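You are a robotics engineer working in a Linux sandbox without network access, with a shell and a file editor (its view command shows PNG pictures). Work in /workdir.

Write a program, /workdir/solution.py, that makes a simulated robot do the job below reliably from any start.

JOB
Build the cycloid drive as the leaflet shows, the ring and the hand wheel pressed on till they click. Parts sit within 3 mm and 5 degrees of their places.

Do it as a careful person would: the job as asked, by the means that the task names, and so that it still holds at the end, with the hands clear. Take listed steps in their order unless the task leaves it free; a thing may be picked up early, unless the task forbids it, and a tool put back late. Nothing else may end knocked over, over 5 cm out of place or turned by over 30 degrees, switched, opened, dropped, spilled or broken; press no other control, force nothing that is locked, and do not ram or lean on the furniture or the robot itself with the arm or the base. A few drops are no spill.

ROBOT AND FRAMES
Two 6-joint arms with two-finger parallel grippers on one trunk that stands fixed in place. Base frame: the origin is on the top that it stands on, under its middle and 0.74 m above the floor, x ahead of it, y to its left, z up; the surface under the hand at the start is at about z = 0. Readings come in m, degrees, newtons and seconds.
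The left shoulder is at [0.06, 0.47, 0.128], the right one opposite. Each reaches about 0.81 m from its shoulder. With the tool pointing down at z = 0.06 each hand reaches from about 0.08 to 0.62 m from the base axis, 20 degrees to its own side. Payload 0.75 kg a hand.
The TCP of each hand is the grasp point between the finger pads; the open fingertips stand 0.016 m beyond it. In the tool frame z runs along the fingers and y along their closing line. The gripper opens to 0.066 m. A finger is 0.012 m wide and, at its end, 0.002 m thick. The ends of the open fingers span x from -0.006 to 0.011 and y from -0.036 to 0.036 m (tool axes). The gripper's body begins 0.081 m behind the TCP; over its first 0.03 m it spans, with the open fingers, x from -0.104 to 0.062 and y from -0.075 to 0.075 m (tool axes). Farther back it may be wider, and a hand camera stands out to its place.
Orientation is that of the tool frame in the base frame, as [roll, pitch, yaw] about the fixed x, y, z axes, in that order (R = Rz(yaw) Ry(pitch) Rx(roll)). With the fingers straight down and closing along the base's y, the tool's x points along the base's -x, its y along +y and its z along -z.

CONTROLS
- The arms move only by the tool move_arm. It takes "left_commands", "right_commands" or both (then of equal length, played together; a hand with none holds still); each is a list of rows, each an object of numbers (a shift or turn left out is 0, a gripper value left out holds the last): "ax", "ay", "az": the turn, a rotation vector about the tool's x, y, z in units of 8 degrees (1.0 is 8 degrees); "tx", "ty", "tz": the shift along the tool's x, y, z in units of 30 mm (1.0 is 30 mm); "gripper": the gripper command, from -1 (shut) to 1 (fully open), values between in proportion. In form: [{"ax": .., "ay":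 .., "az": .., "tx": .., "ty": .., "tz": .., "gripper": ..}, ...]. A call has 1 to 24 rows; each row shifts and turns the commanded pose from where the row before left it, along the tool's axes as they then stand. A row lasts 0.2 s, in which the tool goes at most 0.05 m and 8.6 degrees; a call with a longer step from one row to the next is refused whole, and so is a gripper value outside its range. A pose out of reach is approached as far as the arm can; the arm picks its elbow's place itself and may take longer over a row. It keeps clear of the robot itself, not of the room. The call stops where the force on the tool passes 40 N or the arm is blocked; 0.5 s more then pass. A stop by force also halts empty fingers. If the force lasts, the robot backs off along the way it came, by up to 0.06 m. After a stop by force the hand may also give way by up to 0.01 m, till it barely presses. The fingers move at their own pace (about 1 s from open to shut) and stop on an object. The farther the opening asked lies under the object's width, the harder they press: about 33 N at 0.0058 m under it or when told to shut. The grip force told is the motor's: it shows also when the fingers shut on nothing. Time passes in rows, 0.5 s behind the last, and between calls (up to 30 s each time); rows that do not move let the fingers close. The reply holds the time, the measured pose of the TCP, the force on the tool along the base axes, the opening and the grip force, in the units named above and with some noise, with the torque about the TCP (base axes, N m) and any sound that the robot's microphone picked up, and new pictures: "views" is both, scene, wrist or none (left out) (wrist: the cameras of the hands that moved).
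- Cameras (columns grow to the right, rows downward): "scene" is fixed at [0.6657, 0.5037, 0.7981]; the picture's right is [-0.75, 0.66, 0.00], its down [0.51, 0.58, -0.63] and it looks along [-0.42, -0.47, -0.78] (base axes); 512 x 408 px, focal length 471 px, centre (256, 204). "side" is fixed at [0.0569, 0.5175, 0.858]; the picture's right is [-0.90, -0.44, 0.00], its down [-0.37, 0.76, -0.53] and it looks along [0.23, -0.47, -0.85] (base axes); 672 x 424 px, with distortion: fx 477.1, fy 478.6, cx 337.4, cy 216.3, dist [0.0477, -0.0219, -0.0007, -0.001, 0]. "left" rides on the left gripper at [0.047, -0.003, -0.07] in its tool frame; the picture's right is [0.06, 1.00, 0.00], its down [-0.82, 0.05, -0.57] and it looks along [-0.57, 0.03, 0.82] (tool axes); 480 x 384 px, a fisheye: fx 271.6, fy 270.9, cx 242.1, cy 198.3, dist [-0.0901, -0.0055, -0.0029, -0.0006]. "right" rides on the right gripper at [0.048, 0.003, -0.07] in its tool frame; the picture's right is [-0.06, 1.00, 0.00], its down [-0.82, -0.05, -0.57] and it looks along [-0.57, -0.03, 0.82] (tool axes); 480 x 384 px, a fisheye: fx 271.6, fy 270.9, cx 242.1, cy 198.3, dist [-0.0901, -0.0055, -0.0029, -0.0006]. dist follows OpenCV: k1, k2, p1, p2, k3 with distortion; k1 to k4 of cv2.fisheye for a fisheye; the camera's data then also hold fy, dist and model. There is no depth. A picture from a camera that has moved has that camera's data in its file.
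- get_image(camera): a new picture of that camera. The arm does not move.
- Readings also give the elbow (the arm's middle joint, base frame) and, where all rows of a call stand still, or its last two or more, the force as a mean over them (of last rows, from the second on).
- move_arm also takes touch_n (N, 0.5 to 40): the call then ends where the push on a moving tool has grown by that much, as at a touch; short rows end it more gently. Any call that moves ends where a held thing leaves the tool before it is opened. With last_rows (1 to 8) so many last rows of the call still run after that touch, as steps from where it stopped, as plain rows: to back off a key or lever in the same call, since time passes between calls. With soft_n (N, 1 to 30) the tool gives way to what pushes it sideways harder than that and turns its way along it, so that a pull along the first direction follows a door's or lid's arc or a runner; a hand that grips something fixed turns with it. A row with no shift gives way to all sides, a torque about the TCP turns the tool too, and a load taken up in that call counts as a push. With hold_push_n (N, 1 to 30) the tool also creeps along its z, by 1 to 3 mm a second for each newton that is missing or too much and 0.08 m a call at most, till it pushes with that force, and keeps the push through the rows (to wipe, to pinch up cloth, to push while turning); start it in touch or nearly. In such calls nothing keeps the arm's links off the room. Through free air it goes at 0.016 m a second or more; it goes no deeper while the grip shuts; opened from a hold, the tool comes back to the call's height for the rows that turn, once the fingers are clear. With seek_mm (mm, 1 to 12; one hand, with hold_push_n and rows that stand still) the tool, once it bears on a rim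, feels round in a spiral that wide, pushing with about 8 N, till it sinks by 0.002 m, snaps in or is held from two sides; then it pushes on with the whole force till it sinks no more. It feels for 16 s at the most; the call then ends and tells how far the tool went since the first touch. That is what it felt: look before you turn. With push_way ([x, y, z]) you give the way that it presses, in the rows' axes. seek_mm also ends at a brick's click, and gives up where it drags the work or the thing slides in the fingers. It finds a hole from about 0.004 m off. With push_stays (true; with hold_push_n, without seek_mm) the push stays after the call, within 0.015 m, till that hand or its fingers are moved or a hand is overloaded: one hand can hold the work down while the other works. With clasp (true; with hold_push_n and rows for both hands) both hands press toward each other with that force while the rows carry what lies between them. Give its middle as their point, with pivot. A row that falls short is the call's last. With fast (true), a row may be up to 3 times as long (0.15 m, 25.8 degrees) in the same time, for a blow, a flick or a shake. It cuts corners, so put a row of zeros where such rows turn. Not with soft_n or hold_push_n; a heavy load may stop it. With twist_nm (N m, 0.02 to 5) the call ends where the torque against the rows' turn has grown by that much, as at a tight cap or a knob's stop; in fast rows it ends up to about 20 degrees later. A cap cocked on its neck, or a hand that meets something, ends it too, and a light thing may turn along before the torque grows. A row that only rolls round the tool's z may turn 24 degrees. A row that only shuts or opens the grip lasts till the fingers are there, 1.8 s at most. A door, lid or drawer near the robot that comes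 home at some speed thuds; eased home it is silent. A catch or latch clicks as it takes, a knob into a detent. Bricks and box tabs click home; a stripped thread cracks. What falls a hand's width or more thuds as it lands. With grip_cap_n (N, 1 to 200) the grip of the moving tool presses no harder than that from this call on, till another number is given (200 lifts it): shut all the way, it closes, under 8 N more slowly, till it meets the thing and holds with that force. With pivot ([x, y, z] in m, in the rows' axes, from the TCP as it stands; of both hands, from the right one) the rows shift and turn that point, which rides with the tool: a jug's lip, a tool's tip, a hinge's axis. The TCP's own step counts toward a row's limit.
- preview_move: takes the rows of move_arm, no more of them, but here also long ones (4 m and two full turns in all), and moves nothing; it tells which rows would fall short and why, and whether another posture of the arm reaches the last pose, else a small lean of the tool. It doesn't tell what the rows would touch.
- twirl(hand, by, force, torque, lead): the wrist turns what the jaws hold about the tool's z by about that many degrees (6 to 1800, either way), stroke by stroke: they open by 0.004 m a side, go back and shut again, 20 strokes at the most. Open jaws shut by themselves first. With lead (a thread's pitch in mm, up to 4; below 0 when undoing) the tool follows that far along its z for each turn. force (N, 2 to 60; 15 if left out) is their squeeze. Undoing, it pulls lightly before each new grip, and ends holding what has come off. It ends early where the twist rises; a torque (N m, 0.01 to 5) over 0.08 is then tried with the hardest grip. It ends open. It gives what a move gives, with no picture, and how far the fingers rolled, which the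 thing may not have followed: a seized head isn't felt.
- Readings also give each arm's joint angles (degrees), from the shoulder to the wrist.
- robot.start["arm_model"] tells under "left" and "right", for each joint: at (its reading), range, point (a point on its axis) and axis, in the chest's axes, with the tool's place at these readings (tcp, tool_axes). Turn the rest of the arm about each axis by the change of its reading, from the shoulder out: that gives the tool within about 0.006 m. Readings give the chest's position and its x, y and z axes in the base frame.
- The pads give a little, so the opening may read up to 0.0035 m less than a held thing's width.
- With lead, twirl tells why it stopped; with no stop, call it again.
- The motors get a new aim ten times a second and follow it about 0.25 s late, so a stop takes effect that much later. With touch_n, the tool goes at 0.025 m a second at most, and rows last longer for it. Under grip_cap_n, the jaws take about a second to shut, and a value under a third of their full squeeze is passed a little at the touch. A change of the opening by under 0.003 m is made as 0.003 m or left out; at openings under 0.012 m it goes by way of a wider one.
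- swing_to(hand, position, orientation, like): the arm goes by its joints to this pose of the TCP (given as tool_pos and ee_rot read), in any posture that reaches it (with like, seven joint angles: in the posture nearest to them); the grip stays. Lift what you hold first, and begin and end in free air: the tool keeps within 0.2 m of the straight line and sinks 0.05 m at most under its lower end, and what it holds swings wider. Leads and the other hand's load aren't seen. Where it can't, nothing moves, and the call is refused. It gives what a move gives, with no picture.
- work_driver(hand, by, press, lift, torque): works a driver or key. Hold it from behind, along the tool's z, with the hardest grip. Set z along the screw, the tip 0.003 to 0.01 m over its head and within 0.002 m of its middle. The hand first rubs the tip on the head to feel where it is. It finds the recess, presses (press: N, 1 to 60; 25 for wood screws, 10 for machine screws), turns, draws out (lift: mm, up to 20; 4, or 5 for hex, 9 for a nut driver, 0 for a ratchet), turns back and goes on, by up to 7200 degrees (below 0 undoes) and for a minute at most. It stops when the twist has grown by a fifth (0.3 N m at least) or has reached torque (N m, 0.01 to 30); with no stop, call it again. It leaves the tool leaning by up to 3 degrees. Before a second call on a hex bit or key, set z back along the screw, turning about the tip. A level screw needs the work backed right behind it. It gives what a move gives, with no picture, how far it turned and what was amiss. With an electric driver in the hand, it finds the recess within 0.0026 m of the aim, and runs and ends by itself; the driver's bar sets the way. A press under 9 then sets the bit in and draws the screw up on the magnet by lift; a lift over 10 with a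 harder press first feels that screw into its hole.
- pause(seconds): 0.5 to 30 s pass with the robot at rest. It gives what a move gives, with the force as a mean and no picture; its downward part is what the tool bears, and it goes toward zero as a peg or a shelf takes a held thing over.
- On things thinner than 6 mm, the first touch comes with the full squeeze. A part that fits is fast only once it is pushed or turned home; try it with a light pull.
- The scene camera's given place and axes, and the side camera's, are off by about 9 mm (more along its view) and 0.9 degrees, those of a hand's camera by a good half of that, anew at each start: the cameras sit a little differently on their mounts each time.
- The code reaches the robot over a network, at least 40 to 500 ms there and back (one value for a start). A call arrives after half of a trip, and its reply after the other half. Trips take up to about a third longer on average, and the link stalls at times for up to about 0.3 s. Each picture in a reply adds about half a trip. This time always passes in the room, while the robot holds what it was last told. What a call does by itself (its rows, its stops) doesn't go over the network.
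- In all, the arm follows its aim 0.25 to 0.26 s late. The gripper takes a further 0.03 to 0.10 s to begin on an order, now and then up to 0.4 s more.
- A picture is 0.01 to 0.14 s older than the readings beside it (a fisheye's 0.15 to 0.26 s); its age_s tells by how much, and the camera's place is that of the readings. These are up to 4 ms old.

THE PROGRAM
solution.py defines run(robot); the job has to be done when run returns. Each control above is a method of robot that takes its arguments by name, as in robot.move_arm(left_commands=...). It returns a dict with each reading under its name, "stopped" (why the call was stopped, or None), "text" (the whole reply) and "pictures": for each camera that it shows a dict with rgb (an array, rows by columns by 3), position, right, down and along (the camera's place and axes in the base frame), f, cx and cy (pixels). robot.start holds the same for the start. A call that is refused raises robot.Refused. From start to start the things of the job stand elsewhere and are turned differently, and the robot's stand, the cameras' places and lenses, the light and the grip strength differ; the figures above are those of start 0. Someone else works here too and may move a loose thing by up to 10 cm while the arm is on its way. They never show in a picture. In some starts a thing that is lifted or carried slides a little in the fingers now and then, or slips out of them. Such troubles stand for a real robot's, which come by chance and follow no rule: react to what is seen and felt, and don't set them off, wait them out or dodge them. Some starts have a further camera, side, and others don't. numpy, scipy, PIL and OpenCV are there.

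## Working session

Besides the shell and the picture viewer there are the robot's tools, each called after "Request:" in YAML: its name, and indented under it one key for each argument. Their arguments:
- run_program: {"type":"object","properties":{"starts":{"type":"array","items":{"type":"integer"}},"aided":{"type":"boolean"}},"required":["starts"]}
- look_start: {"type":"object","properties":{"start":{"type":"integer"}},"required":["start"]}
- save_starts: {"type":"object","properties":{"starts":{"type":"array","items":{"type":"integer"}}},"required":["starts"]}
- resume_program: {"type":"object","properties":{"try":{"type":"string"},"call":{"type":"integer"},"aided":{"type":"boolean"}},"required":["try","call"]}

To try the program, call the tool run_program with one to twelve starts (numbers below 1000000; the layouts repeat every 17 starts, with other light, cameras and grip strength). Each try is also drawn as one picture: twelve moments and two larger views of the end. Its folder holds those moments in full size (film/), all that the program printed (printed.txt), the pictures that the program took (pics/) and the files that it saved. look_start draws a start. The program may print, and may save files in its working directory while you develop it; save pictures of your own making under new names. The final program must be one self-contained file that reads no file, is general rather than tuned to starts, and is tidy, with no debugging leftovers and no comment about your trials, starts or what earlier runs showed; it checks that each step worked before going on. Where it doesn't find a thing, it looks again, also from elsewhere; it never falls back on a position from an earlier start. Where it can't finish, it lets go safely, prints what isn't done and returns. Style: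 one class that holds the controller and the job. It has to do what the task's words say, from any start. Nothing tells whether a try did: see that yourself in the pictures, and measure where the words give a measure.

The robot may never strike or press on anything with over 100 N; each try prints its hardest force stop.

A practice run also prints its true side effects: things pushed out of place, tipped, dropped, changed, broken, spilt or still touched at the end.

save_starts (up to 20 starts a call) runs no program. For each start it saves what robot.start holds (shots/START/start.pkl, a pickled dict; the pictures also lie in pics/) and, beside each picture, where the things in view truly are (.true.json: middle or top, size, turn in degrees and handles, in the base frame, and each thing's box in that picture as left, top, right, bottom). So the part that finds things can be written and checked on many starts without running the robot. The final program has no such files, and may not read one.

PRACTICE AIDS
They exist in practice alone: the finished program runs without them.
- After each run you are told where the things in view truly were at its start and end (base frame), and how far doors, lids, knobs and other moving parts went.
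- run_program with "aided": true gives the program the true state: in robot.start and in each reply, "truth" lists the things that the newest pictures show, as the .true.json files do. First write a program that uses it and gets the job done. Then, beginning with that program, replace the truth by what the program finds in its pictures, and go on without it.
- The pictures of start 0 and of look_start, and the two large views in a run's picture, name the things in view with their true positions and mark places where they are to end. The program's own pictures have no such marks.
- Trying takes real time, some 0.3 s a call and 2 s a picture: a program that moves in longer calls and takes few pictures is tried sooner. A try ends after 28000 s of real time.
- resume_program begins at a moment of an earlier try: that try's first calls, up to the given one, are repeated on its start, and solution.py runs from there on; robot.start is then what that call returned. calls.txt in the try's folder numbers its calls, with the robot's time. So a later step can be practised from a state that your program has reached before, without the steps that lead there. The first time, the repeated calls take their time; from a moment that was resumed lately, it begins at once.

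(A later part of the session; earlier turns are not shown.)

```bash
cd /workdir; cat dev/fitbase3.py; cat dev/fitbase2.py; cat dev/showlog.py; cat dev/survey.txt | head -80; cat solution.py
```

```text
import sys,pickle; sys.path.insert(0,'dev')
from kin0 import *
out=pickle.load(open('dev/basefits2.pkl','rb'))
Bs={'007_start0':flat(.311,-.031,np.radians(-90)),'007_start13':flat(.323,.016,np.radians(-95))}
body=[prism([polygon([(-62,-62),(62,-62),(62,62),(-62,62)])],3.3,10,DARK,'tb')]
for a in list(np.arange(7)*2*np.pi/7)+[None]:
    x,y=(0,0) if a is None else (45*np.cos(a),45*np.sin(a)); q=(2.4,29.8,2.5) if a is None else (3.45,35.7,3.5)
    body+=[prism([circle(q[0],x,y,16)],q[1]-1,q[1],LIGHT,'tc'),prism([circle(q[2],x,y,16)],10,q[1]-1,DARK,'b')]
dq=[];dp=[];mt=[]
for k,o in out.items():
    v=make_view(o[6]['pictures'][o[0]]); T0=inv(o[3])@Bs[k[0]]@flat(0,0,0,-.0024)
    f=max((fit(v,body,T0,spans=s,mask=o[8],floor=4) for s in((8,6,6,4,4,3,2,2),(4,4,4,3,3,2,2))),key=lambda f:f.ok.mean())
    out[k]=o[:3]+(Bs[k[0]]@inv(f.T),f.ok.mean(),f.cov)+o[6:]
    h=o[0]; T=read_T(o[6],h); q=read_q(o[6],h); dq.append(np.degrees(ik(h,T)-q)); dp.append((fk(h,q)-T)[:3,3]*1e3); mt.append(np.r_[h=='left',untwist(inv(T)@v.T)])
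pickle.dump(out,open('dev/basefits3.pkl','wb'))
print(np.mean(dq,0),np.std(dq,0),np.mean(dp,0),np.std(dp,0)); mt=np.array(mt)
for s in(0,1): print(mt[mt[:,0]==s].mean(0)*1e3,mt[mt[:,0]==s].std(0)*1e3)
print(np.percentile([o[4] for o in out.values()],[2,10,50,90]))
import sys,pickle; sys.path.insert(0,'dev')
from vis0 import *
out=pickle.load(open('dev/basefits.pkl','rb'))
Bs={'007_start0':flat(.311,-.031,np.radians(-90)),'007_start13':flat(.323,.016,np.radians(-95))}
names=['thick','R','rtop','ztop','rfoot','c_rtop','c_ztop','c_rfoot','zbot']
p=np.array([6,45,3.4,35.4,3.5,2.6,28,2.7,0.])
def make(p):
    b=[prism([polygon([(-62,-62),(62,-62),(62,62),(-62,62)])],p[8],p[0],DARK,'tb')]
    for a in list(np.arange(7)*2*np.pi/7)+[None]:
        x,y=(0,0) if a is None else (p[1]*np.cos(a),p[1]*np.sin(a)); q=p[5:8] if a is None else p[2:5]
        b+=[prism([circle(q[0],x,y,16)],q[1]-1,q[1],LIGHT,'tc'),prism([circle(q[2],x,y,16)],p[0],q[1]-1,DARK,'b')]
    return b
Ts={k:inv(o[3])@Bs[k[0]] for k,o in out.items()}
for it in range(4):
    body=make(p); A=np.zeros((len(p),)*2); bb=np.zeros(len(p)); st={}
    for k,o in out.items():
        if it<3 and (o[1]!='rand' or o[4]<.8): continue
        v=make_view(o[6]['pictures'][o[0]]); f=fit(v,body,Ts[k],spans=(4,3,2,2) if it==0 or o[1]!='rand' else (2,2),mask=o[8],floor=4); Ts[k]=f.T
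        out[k]=o[:3]+(Bs[k[0]]@inv(f.T),f.ok.mean(),f.cov)+o[6:]
        e=f.e; s=e.kind[:,0]; kd=e.kind[:,1]; Z=np.array([0,0,1.]); top=(s%2==1)&(s<15); foot=(s>0)&(s%2==0)&(s<15)
        ang=((s-1)//2)*2*np.pi/7; rad=np.c_[np.cos(ang),np.sin(ang),0*ang]
        D=[(((s==0)&(kd==0))|foot|(s==16))[:,None]*Z,(top|foot)[:,None]*rad,top[:,None]*e.N,top[:,None]*Z,foot[:,None]*e.N,(s==15)[:,None]*e.N,(s==15)[:,None]*Z,(s==16)[:,None]*e.N,((s==0)&(kd==2))[:,None]*Z]
        res=lambda T,P:((project(v,carry(T,P))-f.goal)*f.n).sum(1); r=res(f.T,e.P)
        Jp=np.stack([(res(f.T@twist(d*1e-5),e.P)-r)/1e-5 for d in np.eye(6)],1); Js=np.stack([(res(f.T,e.P+d*1e-5)-r)/1e-2 for d in D],1)
        w=(f.g>4)/(1+(r/.5)**2); Hp=Jp.T@(w[:,None]*Jp); X=Js-Jp@np.linalg.solve(Hp,Jp.T@(w[:,None]*Js))
        A+=X.T@(w[:,None]*X); bb+=X.T@(w*r)
        for nm,m in(('pt',(s==0)&(kd==0)),('pb',(s==0)&(kd==2)),('topfar',top&(kd==0)),('topnear',top&(kd==1)),('foot',foot)): st.setdefault(nm,[]).append(r[m&(f.g>4)])
    if it<3: p=p-np.linalg.solve(A+np.eye(len(p)),bb)*1.3
    print(dict(zip(names,p.round(2).tolist())),{k:(np.median(np.concatenate(x)).round(2).item(),(1.48*np.median(abs(np.concatenate(x)))).round(2).item()) for k,x in st.items()})
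pickle.dump(out,open('dev/basefits2.pkl','wb'))
for k,o in out.items():
    if k[0].endswith('t0') and o[0]=='right' and o[1]=='seq':
        d=untwist(o[3]@inv(o[2])); print(k[1],'%.2f'%o[4],(o[2][:3,3]*1e3).round(1),((o[3]-o[2])[:3,3]*1e3).round(1),np.degrees(d[3:]).round(2),o[6]['right_joint angles'])
import pickle,cv2,numpy as np,sys
L=pickle.load(open(sys.argv[1],'rb'))
idx=eval(sys.argv[2]); crop=eval(sys.argv[3]); sc=float(sys.argv[4]); cols=int(sys.argv[5])
ims=[]
for i in idx:
    t,c,r=L[i][:3]
    im=r['pictures'][c]['rgb'][crop[1]:crop[3],crop[0]:crop[2],::-1]
    im=cv2.rotate(cv2.resize(im,None,fx=sc,fy=sc,interpolation=cv2.INTER_CUBIC),cv2.ROTATE_180)
    im=(255*(im/255.)**0.75).astype(np.uint8)
    cv2.putText(im,f'{i} {t}',(3,14),0,0.45,(0,255,255),1); ims.append(im)
while len(ims)%cols: ims.append(np.zeros_like(ims[0]))
cv2.imwrite('dev/g.png',np.vstack([np.hstack(ims[i:i+cols]) for i in range(0,len(ims),cols)]))
print([(i,l[0]) for i,l in enumerate(L)])
== start 0 {'scene': ([0.67, 0.5, 0.8], (408, 512), 470.6), 'side': ([0.06, 0.52, 0.86], (424, 672), 477.1)}
  L [0.4177, 0.3079, 0.2341] [179.7, -0.5, -180.0] R [0.3383, -0.105, 0.2111] [-179.4, -0.4, 180.0] [0.0001, 0.0002, 0.1282] [0.06, 0.47, 0.0]
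    cam bearing [0.435, -0.204, 0.005] [0.032, 0.032, 0.01] 92.0 0
    disc rest [0.307, -0.164, 0.005] [0.056, 0.036, 0.009] -91.0 0
    drive base [0.311, -0.031, 0.018] [0.124, 0.124, 0.036] -90.0 0
    eccentric cam [0.195, -0.019, 0.021] [0.019, 0.019, 0.042] -109.0 0
    hand wheel [0.169, -0.104, 0.009] [0.039, 0.039, 0.018] -59.0 0
    lobed disc [0.307, -0.164, 0.014] [0.073, 0.08, 0.01] -91.0 0
    output flange [0.289, -0.262, 0.014] [0.059, 0.053, 0.027] -60.0 0
    pin ring [0.391, 0.237, 0.012] [0.108, 0.108, 0.006] -89.0 0
    ring rest [0.391, 0.237, 0.005] [0.094, 0.06, 0.009] -89.0 0
    roller [0.167, 0.177, 0.009] [0.016, 0.016, 0.018] 124.0 0
    roller [0.201, 0.416, 0.009] [0.016, 0.016, 0.018] -153.0 0
    roller [0.266, 0.173, 0.009] [0.016, 0.016, 0.018] 79.0 0
    roller [0.3, 0.369, 0.009] [0.016, 0.016, 0.018] 10.0 0
    roller [0.372, 0.067, 0.009] [0.016, 0.016, 0.018] 159.0 0
    roller [0.407, -0.006, 0.009] [0.016, 0.016, 0.018] -19.0 0
    roller [0.516, 0.262, 0.009] [0.016, 0.016, 0.018] 80.0 0
== start 1 {'scene': ([-0.33, 0.39, 0.84], (408, 512), 445.2), 'side': ([-0.22, -0.19, 1.35], (424, 672), 563.1)}
  L [0.2897, 0.3021, 0.3208] [179.7, -0.3, 180.0] R [0.289, -0.0195, 0.2111] [-179.3, -0.5, -179.9] [-0.0001, -0.0002, 0.1279] [0.06, 0.47, 0.0]
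    cam bearing [0.115, 0.064, 0.005] [0.032, 0.032, 0.01] -158.0 0
    disc rest [0.224, -0.196, 0.005] [0.056, 0.036, 0.009] -108.0 0
    drive base [0.278, -0.018, 0.018] [0.124, 0.124, 0.036] 51.0 0
    eccentric cam [0.355, -0.241, 0.021] [0.019, 0.019, 0.042] 163.0 0
    hand wheel [0.147, -0.014, 0.009] [0.039, 0.039, 0.018] 117.0 0
    leaflet [0.488, -0.081, 0.133] [0.42, 0.193, 0.265] -90.0 0
    lobed disc [0.224, -0.196, 0.014] [0.073, 0.08, 0.01] -108.0 0
    output flange [-0.051, -0.3, 0.014] [0.059, 0.053, 0.027] 45.0 0
    pin ring [0.233, 0.194, 0.012] [0.108, 0.108, 0.006] -86.0 0
    roller [-0.025, 0.327, 0.009] [0.016, 0.016, 0.018] -63.0 0
    roller [0.04, 0.304, 0.009] [0.016, 0.016, 0.018] 176.0 0
    roller [0.081, -0.118, 0.009] [0.016, 0.016, 0.018] -47.0 0
    roller [0.109, -0.188, 0.009] [0.016, 0.016, 0.018] 3.0 0
    roller [0.122, 0.142, 0.009] [0.016, 0.016, 0.018] -126.0 0
    roller [0.257, 0.309, 0.009] [0.016, 0.016, 0.018] -53.0 0
    roller [0.347, 0.108, 0.009] [0.016, 0.016, 0.018] -60.0 0
== start 2 {'scene': ([-0.37, 0.56, 0.62], (408, 512), 529.5), 'side': ([-0.1, -0.08, 1.07], (424, 672), 570.0)}
  L [0.3603, 0.2132, 0.2132] [179.5, -0.5, 180.0] R [0.2693, -0.1078, 0.2708] [-179.4, -0.4, 180.0] [0.0001, 0.0, 0.128] [0.06, 0.47, 0.0]
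    cam bearing [0.341, -0.289, 0.005] [0.032, 0.032, 0.01] 69.0 0
    disc rest [0.359, -0.167, 0.005] [0.056, 0.036, 0.009] -59.0 0
    drive base [0.378, -0.01, 0.018] [0.124, 0.124, 0.036] -36.0 0
    eccentric cam [0.225, -0.021, 0.021] [0.019, 0.019, 0.042] -43.0 0
    hand wheel [0.428, -0.384, 0.009] [0.039, 0.039, 0.018] -154.0 0
    lobed disc [0.359, -0.167, 0.014] [0.073, 0.08, 0.01] -59.0 0
    output flange [0.244, -0.305, 0.014] [0.059, 0.053, 0.027] -85.0 0
    pin ring [0.338, 0.172, 0.012] [0.108, 0.108, 0.006] -71.0 0
    ring rest [0.338, 0.172, 0.005] [0.094, 0.06, 0.009] -71.0 0
    roller [0.103, 0.001, 0.009] [0.016, 0.016, 0.018] 142.0 0
    roller [0.168, -0.119, 0.009] [0.016, 0.016, 0.018] -37.0 0
    roller [0.175, 0.131, 0.009] [0.016, 0.016, 0.018] 127.0 0
    roller [0.181, -0.079, 0.009] [0.016, 0.016, 0.018] -13.0 0
    roller [0.219, 0.2, 0.009] [0.016, 0.016, 0.018] 37.0 0
    roller [0.235, -0.103, 0.009] [0.016, 0.016, 0.018] -65.0 0
    roller [0.468, 0.301, 0.009] [0.016, 0.016, 0.018] 107.0 0
== start 3 {'scene': ([-0.31, -0.48, 0.65], (408, 512), 518.1), 'side': ([-0.09, 0.01, 0.99], (424, 672), 570.0)}
  L [0.3962, 0.2411, 0.2132] [179.6, -0.5, -180.0] R [0.3419, -0.0912, 0.2116] [-179.3, -0.5, 180.0] [0.0002, 0.0001, 0.1279] [0.06, 0.47, 0.0]
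    cam bearing [0.155, 0.089, 0.005] [0.032, 0.032, 0.01] -89.0 0
    disc rest [0.325, -0.174, 0.005] [0.056, 0.036, 0.009] -93.0 0
    drive base [0.362, 0.028, 0.018] [0.124, 0.124, 0.036] 151.0 0
    eccentric cam [0.166, -0.315, 0.021] [0.019, 0.019, 0.042] 84.0 0
    hand wheel [0.13, -0.084, 0.009] [0.039, 0.039, 0.018] -48.0 0
    lobed disc [0.325, -0.174, 0.014] [0.073, 0.08, 0.01] -93.0 0
    output flange [0.345, -0.28, 0.014] [0.059, 0.053, 0.027] 76.0 0
    pin ring [0.399, 0.242, 0.012] [0.108, 0.108, 0.006] -95.0 0
    ring rest [0.399, 0.242, 0.005] [0.094, 0.06, 0.009] -95.0 0
    roller [0.0, 0.077, 0.009] [0.016, 0.016, 0.018] -74.0 0
    roller [0.219, -0.114, 0.009] [0.016, 0.016, 0.018] 52.0 0
    roller [0.252, -0.025, 0.009] [0.016, 0.016, 0.018] -173.0 0
    roller [0.255, 0.363, 0.009] [0.016, 0.016, 0.018] 121.0 0
    roller [0.26, 0.274, 0.009] [0.016, 0.016, 0.018] 173.0 0
    roller [0.274, 0.213, 0.009] [0.016, 0.016, 0.018] 157.0 0
    roller [0.315, -0.087, 0.009] [0.016, 0.016, 0.018] -9.0 0
== start 4 {'scene': ([-0.31, 0.4, 0.79], (408, 512), 478.7), 'side': ([0.82, 0.21, 0.72], (424, 672), 500.0)}
  L [0.3264, 0.1394, 0.27] [179.5, -0.4, 179.9] R [0.3374, -0.1066, 0.2126] [-179.5, -0.5, -179.9] [-0.0, -0.0002, 0.1279] [0.06, 0.47, 0.0]
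    cam bearing [0.266, -0.383, 0.005] [0.032, 0.032, 0.01] 34.0 0
    disc rest [0.341, -0.18, 0.005] [0.056, 0.036, 0.009] -111.0 0
    drive base [0.305, -0.044, 0.018] [0.124, 0.124, 0.036] -92.0 0
    eccentric cam [0.19, -0.047, 0.021] [0.019, 0.019, 0.042] -172.0 0
    hand wheel [0.298, -0.29, 0.009] [0.039, 0.039, 0.018] -55.0 0
    leaflet [0.538, -0.034, 0.133] [0.42, 0.193, 0.265] -91.0 0
import numpy as np, cv2
from types import SimpleNamespace as NS
from scipy.spatial.transform import Rotation as Rot
np.set_printoptions(precision=3, suppress=True, linewidth=170)
MM=1e-3
def pose(p=(0,0,0),rv=(0,0,0)):
    T=np.eye(4); T[:3,:3]=cv2.Rodrigues(np.array(rv,float))[0]; T[:3,3]=p; return T
def twist(x): return pose(x[:3],x[3:6])
def flat(x,y,yaw=0.,z=0.): return pose((x,y,z),(0,0,yaw))
def inv(T):
    I=np.eye(4); I[:3,:3]=T[:3,:3].T; I[:3,3]=-T[:3,:3].T@T[:3,3]; return I
def carry(T,P): return np.asarray(P)@T[:3,:3].T+T[:3,3]
def rotvec(R): return Rot.from_matrix(R[:3,:3]).as_rotvec()
def untwist(T): return np.r_[T[:3,3],rotvec(T)]
def make_view(pic):
    T=np.eye(4); T[:3,:3]=Rot.from_matrix(np.array([pic['right'],pic['down'],pic['along']]).T).as_matrix(); T[:3,3]=pic['position']
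    return NS(rgb=pic['rgb'].astype(np.float32),T=T,f=np.array([pic['f'],pic.get('fy',pic['f'])]),c=np.array([pic['cx'],pic['cy']]),
              dist=np.array(pic.get('dist',np.zeros(5))),fisheye=pic.get('model')=='fisheye')
def project(v,P):
    P=np.asarray(P); k=v.dist
    if v.fisheye:
        r=np.maximum(np.hypot(P[...,0],P[...,1]),1e-9); a=np.minimum(np.arctan2(r,P[...,2]),1.3); s=a*a
        xy=P[...,:2]*(a*(1+s*(k[0]+s*(k[1]+s*(k[2]+s*k[3]))))/r)[...,None]
    else:
        xy=P[...,:2]/np.maximum(P[...,2:],1e-3); x,y=xy[...,0],xy[...,1]; s=np.minimum(x*x+y*y,2.)
        g=1+s*(k[0]+s*(k[1]+s*k[4]))
        xy=np.stack([x*g+2*k[2]*x*y+k[3]*(s+2*x*x),y*g+k[2]*(s+2*y*y)+2*k[3]*x*y],-1)
    return xy*v.f+v.c
def rays(v,uv):
    uv=np.asarray(uv,float).reshape(-1,1,2); K=np.array([[v.f[0],0,v.c[0]],[0,v.f[1],v.c[1]],[0,0,1]])
    xy=(cv2.fisheye.undistortPoints if v.fisheye else cv2.undistortPoints)(uv,K,v.dist).reshape(-1,2)
    d=np.c_[xy,np.ones(len(xy))]; return d/np.linalg.norm(d,axis=1)[:,None]
def sample(img,uv):
    uv=np.asarray(uv,np.float32); return cv2.remap(img,uv[...,0],uv[...,1],cv2.INTER_CUBIC,borderMode=cv2.BORDER_REPLICATE)
def circle(r,x=0,y=0,n=None):
    n=n or int(np.clip(r*3.5,20,110)); a=np.arange(n)*2*np.pi/n
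    return np.c_[x+r*np.cos(a),y+r*np.sin(a)]
def polygon(c,step=3.):
    c=np.array(c,float); out=[]
    for a,b in zip(c,np.roll(c,-1,0)):
        n=max(2,int(np.linalg.norm(b-a)/step)); out.append(a+(b-a)*(np.arange(n)/n)[:,None])
    return np.vstack(out)
def prism(loops,z0,z1,hue=None,edges='tbv'):
    """loops in mm, first is the outline (anticlockwise), the others are holes"""
    loops=[loops[0]]+[l[::-1] for l in loops[1:]]
    lo=loops[0].min(0)-1; img=np.zeros(np.ceil((loops[0].max(0)+1-lo)*5).astype(int)[::-1]+1,np.uint8)
    cv2.fillPoly(img,[np.round((l-lo)*5*16).astype(np.int32) for l in loops],1,shift=4)
    xy=np.vstack(loops)*MM; tan=np.vstack([np.roll(l,-1,0)-np.roll(l,1,0) for l in loops]); tan/=np.linalg.norm(tan,axis=1)[:,None]
    return NS(xy=xy,tan=tan,nrm=np.c_[tan[:,1],-tan[:,0]],z0=z0*MM,z1=z1*MM,img=img,lo=lo*MM,hue=None if hue is None else np.array(hue,np.float32),edges=edges,n0=len(loops[0]),loop=np.concatenate([np.full(len(l),i) for i,l in enumerate(loops)]))
def hidden(body,P,eye):
    out=np.zeros(len(P),bool); d=eye-P
    for s in body:
        z=np.maximum(P[:,2:]+3e-4,s.z0)+np.linspace(0,1,14)*(s.z1-np.maximum(P[:,2:]+3e-4,s.z0))
        t=(z-P[:,2:])/d[:,2:]
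        ij=np.round((P[:,None,:2]+t[...,None]*d[:,None,:2]-s.lo)*5000).astype(int)
        hit=s.img[np.clip(ij[...,1],0,s.img.shape[0]-1),np.clip(ij[...,0],0,s.img.shape[1]-1)]
        out|=hit.any(1)&(P[:,2]+3e-4<s.z1)
    return out
def edges_of(body,eye):
    P,T,N,H,K=[],[],[],[],[]
    for si,s in enumerate(body):
        if s.hue is None: continue
        to=eye[:2]-s.xy; face=(to*s.nrm).sum(1)/np.linalg.norm(to,axis=1)
        z=np.zeros((len(s.xy),1)); tan=np.c_[s.tan,z]; nrm=np.c_[s.nrm,z]
        def add(p,t,n,k): P.append(p);T.append(t);N.append(n);H.append(np.tile(s.hue,(len(p),1)));K.append(np.c_[np.full(len(p),si),np.full(len(p),'tcbv'.index(k[0])),k[1]])
        for kind,m,zz in(('t',face<=0,s.z1),('c',face>0,s.z1),('b',face>0,s.z0)):
            if kind in s.edges: add(np.c_[s.xy,z+zz][m],tan[m],nrm[m],(kind,s.loop[m]))
        if 'v' in s.edges:
            f=face[:s.n0]; g=np.roll(f,-1)
            for i in np.nonzero(f*g<0)[0]:
                j=(i+1)%s.n0; w=f[i]/(f[i]-g[i]); zs=np.arange(s.z0+1.5*MM,s.z1-MM,1.5*MM); o=np.ones((len(zs),1))
                add(np.c_[o*(s.xy[i]*(1-w)+s.xy[j]*w),zs],o*[0,0,1.],o*(nrm[i]*(1-w)+nrm[j]*w),('v',np.zeros(len(zs))))
    return NS(P=np.vstack(P),T=np.vstack(T),N=np.vstack(N),hue=np.vstack(H),kind=np.vstack(K).astype(int))
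def find_edges(v,e,T,span,floor=6.):
    uv=project(v,carry(T,e.P)); t=project(v,carry(T,e.P+1e-4*e.T))-uv; n=np.c_[t[:,1],-t[:,0]]; n/=np.linalg.norm(n,axis=1)[:,None]+1e-12
    n*=np.sign(((project(v,carry(T,e.P+1e-4*e.N))-uv)*n).sum(1))[:,None]
    step=0.5 if span<6 else 1.; s=np.arange(-span-1.5,span+1.51,step); side=np.c_[-n[:,1],n[:,0]]
    line=uv[:,None]+s[None,:,None]*n[:,None]
    prof=sum(sample(v.rgb,line+k*side[:,None]) for k in(-1,0,1))/3
    f=(prof*e.hue[:,None]).sum(2); w=int(round(1/step)); g=(f[:,:-2*w]-f[:,2*w:])/2; s=s[w:-w]
    peak=(g[:,1:-1]>=g[:,:-2])&(g[:,1:-1]>g[:,2:])
    sc=np.where(peak,g[:,1:-1],0)*np.exp(-0.5*(s[1:-1]/span)**2); i=sc.argmax(1)+1; r=np.arange(len(i))
    a,b,c=g[r,i-1],g[r,i],g[r,i+1]; off=s[i]+step*np.clip(0.5*(a-c)/np.minimum(a-2*b+c,-1e-6),-1,1)
    return uv,n,off,np.where(sc.max(1)>0,b,0)
def subset(e,m): return NS(**{k:x[m] for k,x in vars(e).items()})
def draw(v,e,T,path=None,sc=2,ok=None):
    im=cv2.resize((255*(v.rgb[...,::-1]/255)**0.7).astype(np.uint8),None,fx=sc,fy=sc,interpolation=cv2.INTER_CUBIC)
    for k,p in enumerate((project(v,carry(T,e.P))+0.5)*sc-0.5): cv2.circle(im,tuple(np.round(p*16).astype(int)),12,(0,0,255) if ok is None or ok[k] else (255,0,0),-1,cv2.LINE_AA,4)
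    return im
DARK=(-.33,-.34,-.33); LIGHT=(.33,.34,.33)
def fit(v,body,T,spans=(25,12,6,3,2,2),mask=None,sig=(.02,.02,.02,.1,.1,.1),floor=6.):
    T0=T; x=np.zeros(6)
    for span in spans:
        T=T0@twist(x); eye=inv(T)[:3,3]; e=edges_of(body,eye); e=subset(e,~hidden(body,e.P+4e-4*e.N,eye))
        uv=project(v,carry(T,e.P)); ij=np.clip(np.round(uv).astype(int),0,[479,383])
        m=(uv>3).all(1)&(uv<[476,380]).all(1)&(np.linalg.norm(uv-v.c,axis=1)<245)
        if mask is not None: m&=mask[ij[:,1],ij[:,0]]==0
        e=subset(e,m)
        if m.sum()<12: return None
        uv,n,off,g=find_edges(v,e,T,span); goal=uv+n*off[:,None]
        res=lambda x:((project(v,carry(T0@twist(x),e.P))-goal)*n).sum(1)
        for it in range(4):
            r=res(x); J=np.stack([(res(x+d*1e-5)-r)/1e-5 for d in np.eye(6)],1)
            s=max(0.3,span/6); w=(g>floor)/(1+(r/s)**2)/s**2
            H=J.T@(w[:,None]*J)+np.diag(1/np.square(sig)); x=x-np.linalg.solve(H,J.T@(w*r)+x/np.square(sig))
    r=res(x); ok=(g>floor)&(abs(r)<1)
    return NS(T=T0@twist(x),e=e,r=r,ok=ok,g=g,cov=np.linalg.inv(H),goal=goal,n=n)
import numpy as np
SH={'left':np.array([0.06,0.47,0.128]),'right':np.array([0.06,-0.47,0.128])}
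def rz(a): c,s=np.cos(a),np.sin(a); return np.array([[c,-s,0],[s,c,0],[0,0,1]])
def ry(a): c,s=np.cos(a),np.sin(a); return np.array([[c,0,s],[0,1,0],[-s,0,c]])
UP=np.array([0.05955,0,0.3]); L2=0.3; L3=0.19975
def chain(h,q):
    R1=rz(q[0]); R2=R1@ry(q[1]); R3=R2@ry(q[2]); R4=R3@rz(q[3]); R5=R4@ry(q[4]); R6=R5@rz(q[5])
    S=SH[h]; E=S+R2@UP; W=E+R3[:,2]*L2; T=np.eye(4); T[:3,:3]=R6; T[:3,3]=W+R6[:,2]*L3
    return T,np.array([R1[:,2],R1[:,1],R1[:,1],R3[:,2],R4[:,1],R5[:,2]]),np.array([S,S,E,W,W,W])
def fk(h,q): return chain(h,q)[0]
def ik(h,T):
    w=T[:3,3]-T[:3,2]*L3-SH[h]; a=np.arctan2(w[1],w[0]); r=np.hypot(w[0],w[1]); d=np.linalg.norm(w); L1=np.linalg.norm(UP); off=np.arctan2(UP[0],UP[2])
    bend=np.arccos(np.clip((d*d-L1*L1-L2*L2)/(2*L1*L2),-1,1))
    q2=np.arctan2(r,w[2])-np.arctan2(L2*np.sin(bend),L1+L2*np.cos(bend))-off; q3=bend+off
    M=(rz(a)@ry(q2+q3)).T@T[:3,:3]
    return np.array([a,q2,q3,np.arctan2(M[1,2],M[0,2]),np.arccos(M[2,2]),np.arctan2(M[2,1],-M[2,0])])
def read_T(r,h):
    T=np.eye(4); T[:3,:3]=Rot.from_euler('xyz',r[h+'_ee_rot'],degrees=True).as_matrix(); T[:3,3]=r[h+'_tool_pos']; return T
def read_q(r,h):
    s=1 if h=='right' else -1
    return np.radians(np.array(r[h+'_joint angles'])[[0,1,3,4,5,6]]*[s,1,1,s,1,s])
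import pickle
def run(robot):
    r=robot.start; H=('left','right'); cmd={}
    for h in H:
        cmd[h]=read_T(r,h); cmd[h][:3,:3]=np.diag([-1.,1,-1])
    def row(h,T):
        D=inv(cmd[h])@T; cmd[h]=T; t=D[:3,3]/.03; a=np.degrees(rotvec(D))/8
        return dict(zip(('tx','ty','tz','ax','ay','az'),map(float,np.r_[t,a])))
    rng=np.random.default_rng(0); log=[]
    d=np.radians([.2,1.1,.55,.1,.2,.1])
    for xy in((0.3,0.1),(0.25,0.25)):
        rows={}
        for h in H:
            s=1 if h=='left' else -1; G=np.eye(4); G[:3,:3]=rz(-s*.9)@np.diag([-1.,1,-1]); G[:3,3]=[xy[0],s*(xy[1]+.03),0.08]
            q0,q1=ik(h,cmd[h]),ik(h,G); rows[h+'_commands']=[row(h,fk(h,q0+(q1-q0)*u)) for u in np.linspace(0,1,21)[1:]]
        r=robot.move_arm(**rows); home={h:ik(h,cmd[h]) for h in H}
        for k in range(100 if xy[0]==.3 else 50):
            rows={}; rec={}; n=2 if k%2 else 3
            for h in H:
                q=ik(h,read_T(r,h)); s=np.where(abs(q-home[h])>.02,-np.sign(q-home[h]),rng.choice([-1,1],6))
                A=s*(d*rng.uniform(0,1.4,6)+np.radians(rng.uniform(0,.6,6))); end=np.sign(A)*np.maximum(abs(A)-d,0)
                rows[h+'_commands']=[row(h,fk(h,q+A)) for i in range(n)]+[row(h,fk(h,q+end))]; rec[h]=[q,A,end]
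            r=robot.move_arm(**rows)
            for h in H: rec[h].append(ik(h,read_T(r,h)))
            if k%10==9:
                r=robot.pause(seconds=2)
                for h in H: rec[h].append(ik(h,read_T(r,h)))
            log.append((n,rec,r['stopped']))
    pickle.dump(log,open('pulse.pkl','wb'))
```

```bash
cd /workdir; python dev/showlog.py runs/005_start1/log.pkl 3,4,5,8,9,10,21,22,23 0 1 3 2>&1 | tail -3; ls runs; ls runs/005_start1; python - <<'E'
import json
print(open('shots/1/pics/'+sorted(__import__('os').listdir('shots/1/pics'))[0]).read()[:600] if 0 else sorted(__import__('os').listdir('shots/1/pics')))
E
```

```text
    im=r['pictures'][c]['rgb'][crop[1]:crop[3],crop[0]:crop[2],::-1]
                               ~~~~^^^
TypeError: 'int' object is not subscriptable
002_start1
003_start3
004_start1
005_start1
006_start3
007_start0
007_start13
008_start19
008_start20
008_start24
calls.txt
film
film.png
log.pkl
pics
printed.txt
solution.py
['000_left.json', '000_left.png', '000_left.true.json', '000_right.json', '000_right.png', '000_right.true.json', '000_scene.json', '000_scene.png', '000_scene.true.json', '000_side.json', '000_side.png', '000_side.true.json']
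```

```bash
cd /workdir; python dev/showlog.py runs/005_start1/log.pkl "[3,5,8,10,14,21,22,23,24,26,31,35]" "(0,0,480,384)" 1 4 2>&1 | tail -3; cat shots/1/pics/000_right.true.json | head -c 1500; cat runs/005_start1/calls.txt | head -5
```

```text
[(0, 'leaf'), (1, 'leaf'), (2, 'leaf'), (3, 'eccentric cam'), (4, 'eccentric cam'), (5, 'eccentric cam'), (6, 'eccentric cam'), (7, 'eccentric cam'), (8, 'lobed disc'), (9, 'lobed disc'), (10, 'lobed disc'), (11, 'lobed disc'), (12, 'lobed disc'), (13, 'hand wheel'), (14, 'hand wheel'), (15, 'hand wheel'), (16, 'hand wheel'), (17, 'drive base'), (18, 'drive base'), (19, 'drive base'), (20, 'drive base'), (21, 'output flange'), (22, 'output flange'), (23, 'output flange'), (24, 'output flange'), (25, 'output flange'), (26, 'pin ring'), (27, 'pin ring'), (28, 'pin ring'), (29, 'pin ring'), (30, 'pin ring'), (31, 'cam bearing'), (32, 'cam bearing'), (33, 'cam bearing'), (34, 'cam bearing'), (35, 'roller'), (36, 'roller'), (37, 'roller'), (38, 'roller'), (39, 'roller')]
{"time_s": 0.0, "things": [{"name": "drive base", "centre": [0.278, -0.018, 0.018], "size": [0.124, 0.124, 0.036], "yaw": 51.0, "tilt": 0, "foot_top_z": [0.0, 0.036], "box": [148, -7, 329, 139]}, {"name": "roller", "centre": [0.109, -0.188, 0.009], "size": [0.016, 0.016, 0.018], "yaw": 3.0, "tilt": 0, "foot_top_z": [0.0, 0.018], "box": [73, -41, 111, -13]}, {"name": "roller", "centre": [0.347, 0.108, 0.009], "size": [0.016, 0.016, 0.018], "yaw": -60.0, "tilt": 0, "foot_top_z": [0.0, 0.018], "box": [338, 117, 356, 137]}, {"name": "roller", "centre": [0.081, -0.118, 0.009], "size": [0.016, 0.016, 0.018], "yaw": -47.0, "tilt": 0, "foot_top_z": [0.0, 0.018]}, {"name": "roller", "centre": [0.257, 0.309, 0.009], "size": [0.016, 0.016, 0.018], "yaw": -53.0, "tilt": 0, "foot_top_z":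 [0.0, 0.018], "box": [458, 84, 474, 104]}, {"name": "roller", "centre": [0.122, 0.142, 0.009], "size": [0.016, 0.016, 0.018], "yaw": -126.0, "tilt": 0, "foot_top_z": [0.0, 0.018], "box": [360, -44, 398, -17]}, {"name": "roller", "centre": [0.04, 0.304, 0.009], "size": [0.016, 0.016, 0.018], "yaw": 176.0, "tilt": 0, "foot_top_z": [0.0, 0.018]}, {"name": "roller", "centre": [-0.025, 0.327, 0.009], "size": [0.016, 0.016, 0.018], "yaw": -63.0, "tilt": 0, "foot_top_z": [0.0, 0.018]}, {"name": "eccentric cam", "centre": [0.355, -0.241, 0.021], "size": [0.019, 0.019, 0.042], "yaw": 163.0, "tilt": 0, "foot_top_z": [0.0, 0.042], "box": [59, 129, 83, 158]}, {"name": "cam bearing", "centre": [0.115, 0.064, 0.005], "1 1.3 s move_arm
2 3.0 s move_arm
3 4.9 s move_arm
4 5.1 s get_image
5 6.3 s move_arm
```

View /workdir/dev/g.png

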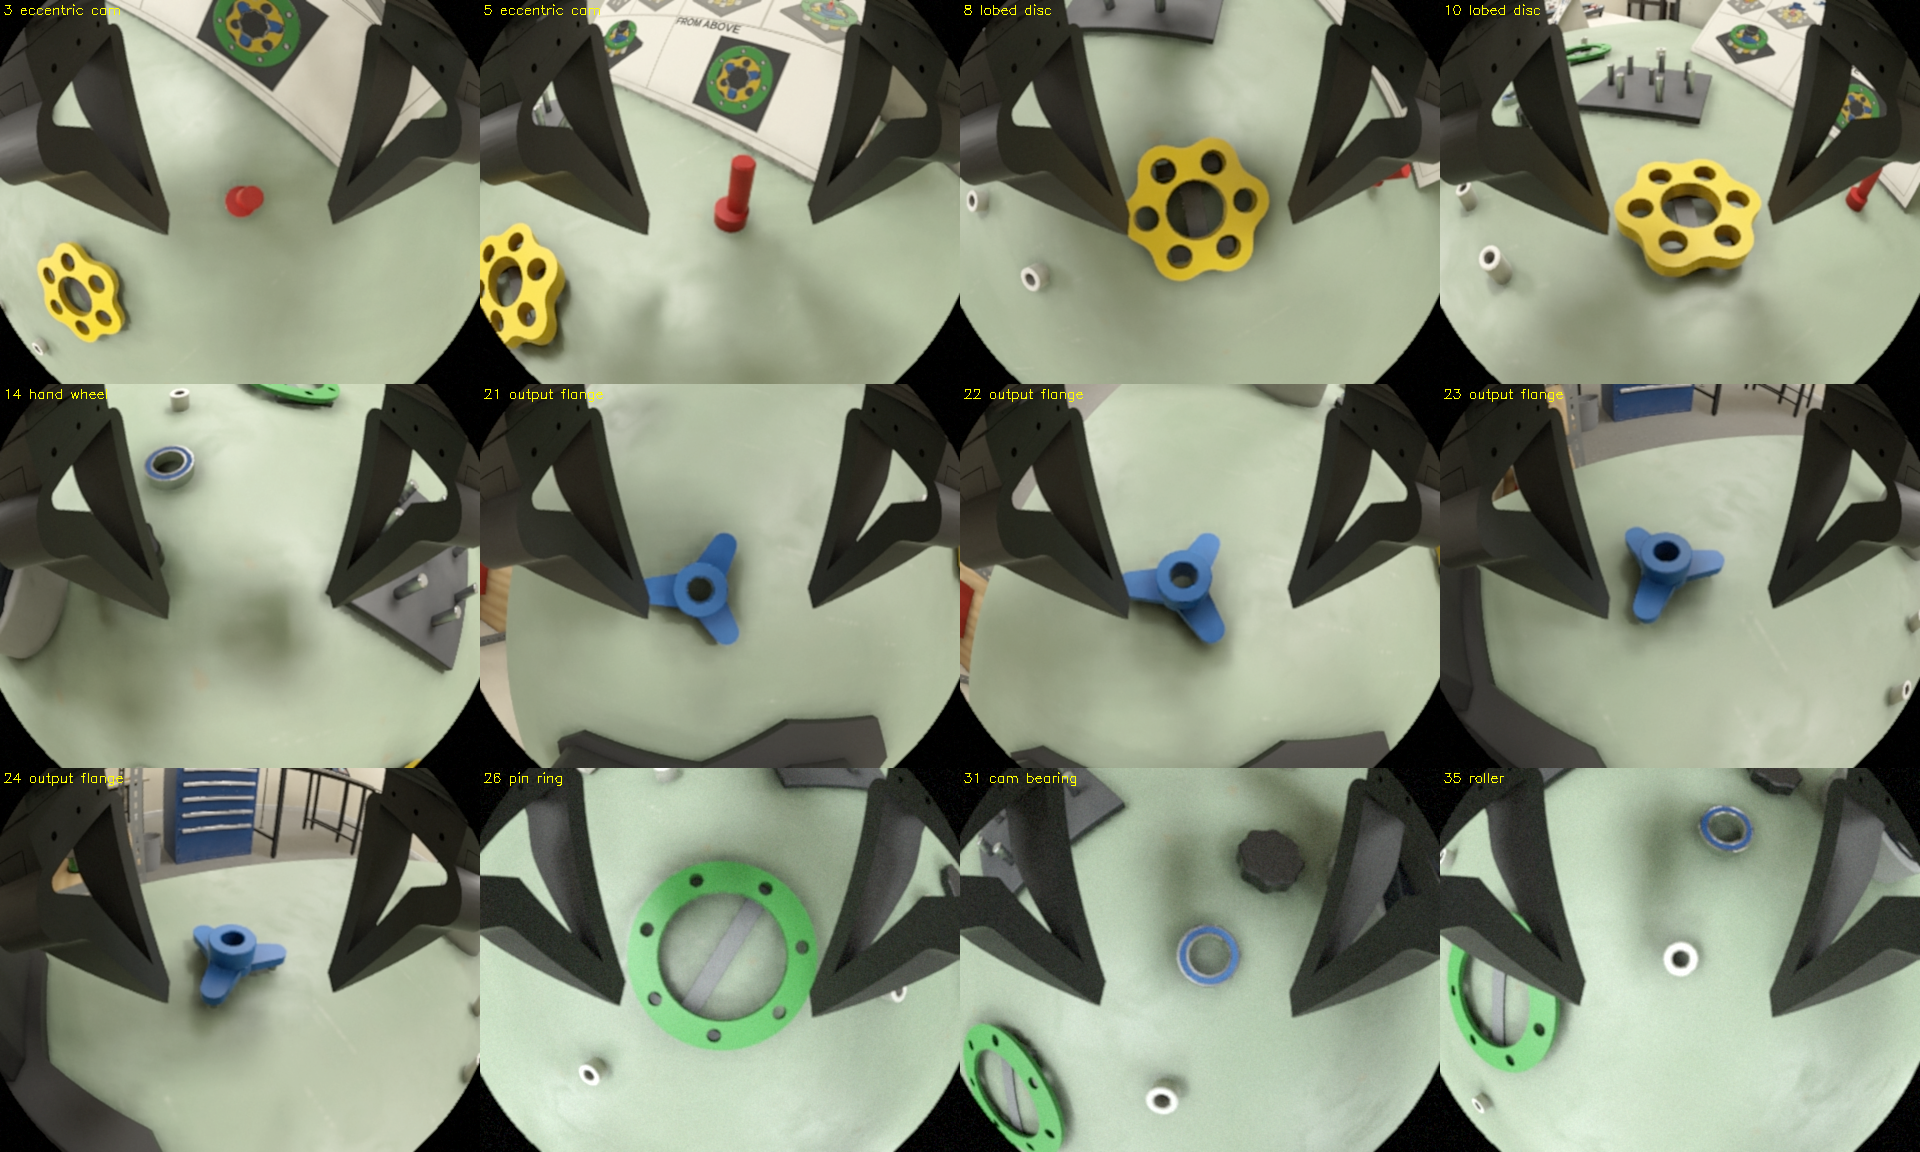

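```bash
cd /workdir; python dev/errmodel.py 2>&1 | cut -c1-200; python - <<'E'
import re,numpy as np
cur=None
for l in open('dev/survey.txt'):
    if l.startswith('=='): print(); print(l.split()[2],end=' ')
    m=re.match(r'\s+(drive base|leaflet|pin ring|lobed disc) \[([^\]]*)\] \[([^\]]*)\] (\S+)',l)
    if m:
        p=np.array(eval(m[2])); 
        if m[1]=='drive base': print('base',p[:2],'dL %.2f dR %.2f'%(np.hypot(p[0]-.06,p[1]-.47),np.hypot(p[0]-.06,p[1]+.47)),end=' ')
        if m[1]=='leaflet': print('leaf',p[:2],m[4],end=' ')
E
```

```text
007_start0 right 0 rand [0.31 0.32 0.61 0.18 0.15 0.08] seq [0.21 0.11 0.23 0.07 0.08 0.05]
007_start0 right 1 rand [0.22 0.3  0.49 0.14 0.16 0.07] seq [0.21 0.11 0.24 0.07 0.08 0.05]
    off [-1.1  0.9  0.2  1.7  1.4  0.4] mount [-6.   7.5  1.4] [-0.7 -0.4 -0.2] flex [-1.2 -1.7 -0.5 -5.5 -4.   2.2 -1.1 -0.8  4.   0.   0. ]
007_start0 right 2 rand [0.21 0.27 0.48 0.14 0.16 0.07] seq [0.21 0.11 0.24 0.07 0.08 0.05]
    off [-1.1  1.1  0.1  1.8  1.3  0.4] mount [-6.1  7.5  1.3] [-0.7 -0.4 -0.2] flex [-1.2 -2.4 -0.  -6.  -4.6 -0.9 -1.2 -1.2  4.4  0.   0.1]
007_start0 left 0 rand [0.53 1.35 1.17 0.38 0.28 0.18] seq [0.19 0.15 0.15 0.23 0.11 0.04]
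007_start0 left 1 rand [0.53 1.36 1.18 0.38 0.28 0.17] seq [0.17 0.14 0.15 0.23 0.11 0.04]
    off [-1.6 -0.9  1.3  4.  -0.5 -4.3] mount [ 6.4  4.4 -8.3] [0.3 0.4 0. ] flex [ 0.5  3.1 -5.2  1.5 -1.9 -2.6  1.8  2.1 -1.3  0.   0. ]
007_start0 left 2 rand [0.53 1.36 1.16 0.38 0.28 0.17] seq [0.17 0.14 0.15 0.23 0.11 0.04]
    off [-1.6 -1.1  1.8  4.  -0.4 -4.3] mount [ 6.4  4.2 -8.2] [0.3 0.4 0. ] flex [ 0.5  4.1 -7.   1.4 -2.4 -5.5  2.   2.4 -2.   0.   0.1]
007_start13 right 0 rand [0.42 0.38 0.77 0.13 0.17 0.09] seq [0.26 0.15 0.28 0.07 0.07 0.1 ]
007_start13 right 1 rand [0.4  0.36 0.52 0.14 0.18 0.09] seq [0.26 0.15 0.29 0.07 0.07 0.1 ]
    off [-0.7 -1.1  0.9  2.7 -1.5  3.7] mount [-2.9 -3.5 -4.3] [0.6 0.5 0.5] flex [ 1.4  0.7  0.3 -5.8  1.9  6.9  2.9  2.8  2.4  0.   0. ]
007_start13 right 2 rand [0.38 0.36 0.53 0.14 0.17 0.09] seq [0.26 0.15 0.29 0.07 0.07 0.1 ]
    off [-0.7 -1.1  0.9  2.7 -1.5  3.7] mount [-2.9 -3.6 -4.1] [0.6 0.5 0.6] flex [ 1.4  0.9  0.2 -5.9 -0.   7.9  2.8  2.7  2.2  0.  -0. ]
007_start13 left 0 rand [0.6  0.49 1.14 0.26 0.29 0.14] seq [0.11 0.13 0.2  0.18 0.1  0.04]
007_start13 left 1 rand [0.61 0.5  0.97 0.28 0.31 0.13] seq [0.12 0.13 0.21 0.18 0.1  0.04]
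    off [-1.   0.3 -1.1  1.2 -1.7  1.4] mount [-2.5 -1.3 10.7] [-0.5 -0.   0.1] flex [ 1.3 -3.   4.   1.3  0.6 -1.1  1.2  1.5 -1.4  0.   0. ]
007_start13 left 2 rand [0.61 0.49 0.97 0.28 0.31 0.13] seq [0.12 0.13 0.21 0.18 0.1  0.04]
    off [-1.   0.3 -1.   1.2 -1.7  1.4] mount [-2.5 -1.3 10.7] [-0.5 -0.   0.1] flex [ 1.4 -2.8  3.8  1.4  0.9  0.   1.3  1.6 -1.5 -0.  -0. ]

0 base [ 0.311 -0.031] dL 0.56 dR 0.51 
1 base [ 0.278 -0.018] dL 0.53 dR 0.50 leaf [ 0.488 -0.081] -90.0 
2 base [ 0.378 -0.01 ] dL 0.58 dR 0.56 
3 base [0.362 0.028] dL 0.54 dR 0.58 
4 base [ 0.305 -0.044] dL 0.57 dR 0.49 leaf [ 0.538 -0.034] -91.0 
5 base [0.223 0.058] dL 0.44 dR 0.55 leaf [0.526 0.038] -90.0 
6 base [0.242 0.017] dL 0.49 dR 0.52 leaf [ 0.574 -0.063] -91.0 
7 base [0.291 0.091] dL 0.44 dR 0.61 leaf [ 0.591 -0.005] -89.0 
8 base [0.201 0.106] dL 0.39 dR 0.59 leaf [ 0.49  -0.016] -90.0 
9 base [ 0.198 -0.041] dL 0.53 dR 0.45 
10 base [0.347 0.024] dL 0.53 dR 0.57 leaf [ 0.54  -0.016] -89.0 
11 base [ 0.329 -0.084] dL 0.62 dR 0.47 
12 base [ 0.344 -0.035] dL 0.58 dR 0.52 
13 base [0.323 0.016] dL 0.52 dR 0.55 leaf [ 0.535 -0.046] -89.0 
14 base [ 0.338 -0.019] dL 0.56 dR 0.53 leaf [0.529 0.013] -89.0 
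15 base [ 0.398 -0.072] dL 0.64 dR 0.52 
16 base [0.37  0.055] dL 0.52 dR 0.61 
```

```bash
cd /workdir; cat > dev/colours.py <<'E'
import sys,json,glob,cv2,numpy as np
np.set_printoptions(precision=2,suppress=True,linewidth=170)
out={}
for f in sorted(glob.glob('shots/*/pics/*.true.json')):
    cam=f.split('_')[-1].split('.')[0]
    im=cv2.GaussianBlur(cv2.imread(f.replace('.true.json','.png'))[...,::-1].astype(np.float32),(0,0),1)+10
    F=np.dstack([np.log(im[...,0]/im[...,1]),np.log(im[...,2]/im[...,1]),np.log(im.mean(2))])
    th=json.load(open(f))['things']; ring=[]
    for t in th:
        if 'box' in t and t['name']=='roller':
            l,tp,r,b=t['box']
            if l>6 and tp>6 and r<im.shape[1]-6 and b<im.shape[0]-6: ring+= [F[tp-5,l-5],F[tp-5,r+5],F[b+5,l-5],F[b+5,r+5]]
    if len(ring)<8: continue
    tab=np.median(ring,0)
    if tab[2]<4.5: continue
    out.setdefault('table '+('hand' if cam in('left','right') else 'fix'),[]).append(tab)
    for t in th:
        if 'box' not in t: continue
        l,tp,r,b=t['box']
        if l<0 or tp<0 or r>=im.shape[1] or b>=im.shape[0]: continue
        P=F[tp:b+1,l:r+1].reshape(-1,3)-tab
        key={'roller':P[:,2]+2*P[:,0]+2*P[:,1],'eccentric cam':P[:,0],'lobed disc':-P[:,1]+P[:,0],'output flange':P[:,1]-P[:,0],'cam bearing':P[:,1]-P[:,0],'pin ring':-P[:,0]-P[:,1],'hand wheel':-P[:,2],'drive base':-P[:,2],'leaflet':P[:,2]+2*P[:,0]+2*P[:,1]}.get(t['name'])
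        if key is None: continue
        lo,hi=np.percentile(key,[60,80] if t['name'] in('hand wheel','drive base','leaflet') else [85,97])
        out.setdefault(t['name']+(' hand' if cam in('left','right') else ' fix'),[]).append(P[(key>=lo)&(key<=hi)].mean(0))
for k in sorted(out): print(k.ljust(20),len(out[k]),*np.percentile(out[k],[10,50,90],axis=0).T)
E
python dev/colours.py; python - <<'E'
import cv2,numpy as np
ims=[cv2.resize(cv2.imread(f'/workdir/shots/{s}/pics/000_scene.png'),(512,408)) for s in (3,5,7,9,11,13)]
cv2.imwrite('/workdir/dev/g.png',np.vstack([np.hstack(ims[:3]),np.hstack(ims[3:])]))
E
```

```text
cam bearing fix      34 [-0.07 -0.04 -0.  ] [0.2  0.25 0.29] [-0.65 -0.51  0.01]
cam bearing hand     17 [-0.1  -0.06 -0.03] [0.16 0.3  0.36] [-0.74 -0.39 -0.18]
drive base fix       34 [0.07 0.09 0.1 ] [0.11 0.14 0.16] [-0.81 -0.66 -0.44]
drive base hand      9 [0.05 0.08 0.09] [0.08 0.12 0.13] [-0.64 -0.51 -0.41]
eccentric cam fix    34 [0.93 1.18 1.35] [-0.11 -0.07 -0.02] [-1.07 -0.83 -0.61]
eccentric cam hand   5 [0.1  1.02 1.19] [-0.09  0.04  0.24] [-2.68 -0.62 -0.56]
hand wheel fix       33 [0.08 0.1  0.13] [0.03 0.06 0.09] [-1.3  -1.08 -0.78]
hand wheel hand      10 [-0.    0.06  0.1 ] [-0.06  0.02  0.19] [-2.67 -1.   -0.69]
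leaflet fix          13 [0.09 0.1  0.11] [0.04 0.09 0.1 ] [-0.06  0.06  0.19]
leaflet hand         4 [0.07 0.09 0.11] [0.05 0.06 0.08] [-0.08 -0.    0.02]
lobed disc fix       34 [0.23 0.27 0.3 ] [-1.38 -1.21 -0.84] [-0.52 -0.41 -0.29]
lobed disc hand      12 [0.22 0.25 0.26] [-1.39 -1.3  -1.16] [-0.38 -0.26 -0.16]
output flange fix    33 [-0.61 -0.52 -0.38] [0.55 0.68 0.73] [-0.88 -0.68 -0.5 ]
output flange hand   3 [-0.59 -0.55 -0.52] [0.66 0.68 0.69] [-0.8  -0.71 -0.7 ]
pin ring fix         34 [-0.66 -0.58 -0.37] [-0.63 -0.52 -0.32] [-0.63 -0.51 -0.28]
pin ring hand        17 [-0.65 -0.49 -0.43] [-0.61 -0.44 -0.39] [-0.55 -0.44 -0.31]
roller fix           233 [0.05 0.07 0.08] [0.06 0.09 0.13] [0.02 0.16 0.28]
roller hand          76 [0.03 0.06 0.08] [0.02 0.09 0.12] [-0.02  0.18  0.27]
table fix            34 [-0.06 -0.04  0.  ] [-0.25 -0.2  -0.16] [4.87 5.01 5.11]
table hand           22 [-0.06 -0.03 -0.  ] [-0.23 -0.18 -0.16] [4.72 5.01 5.14]
```

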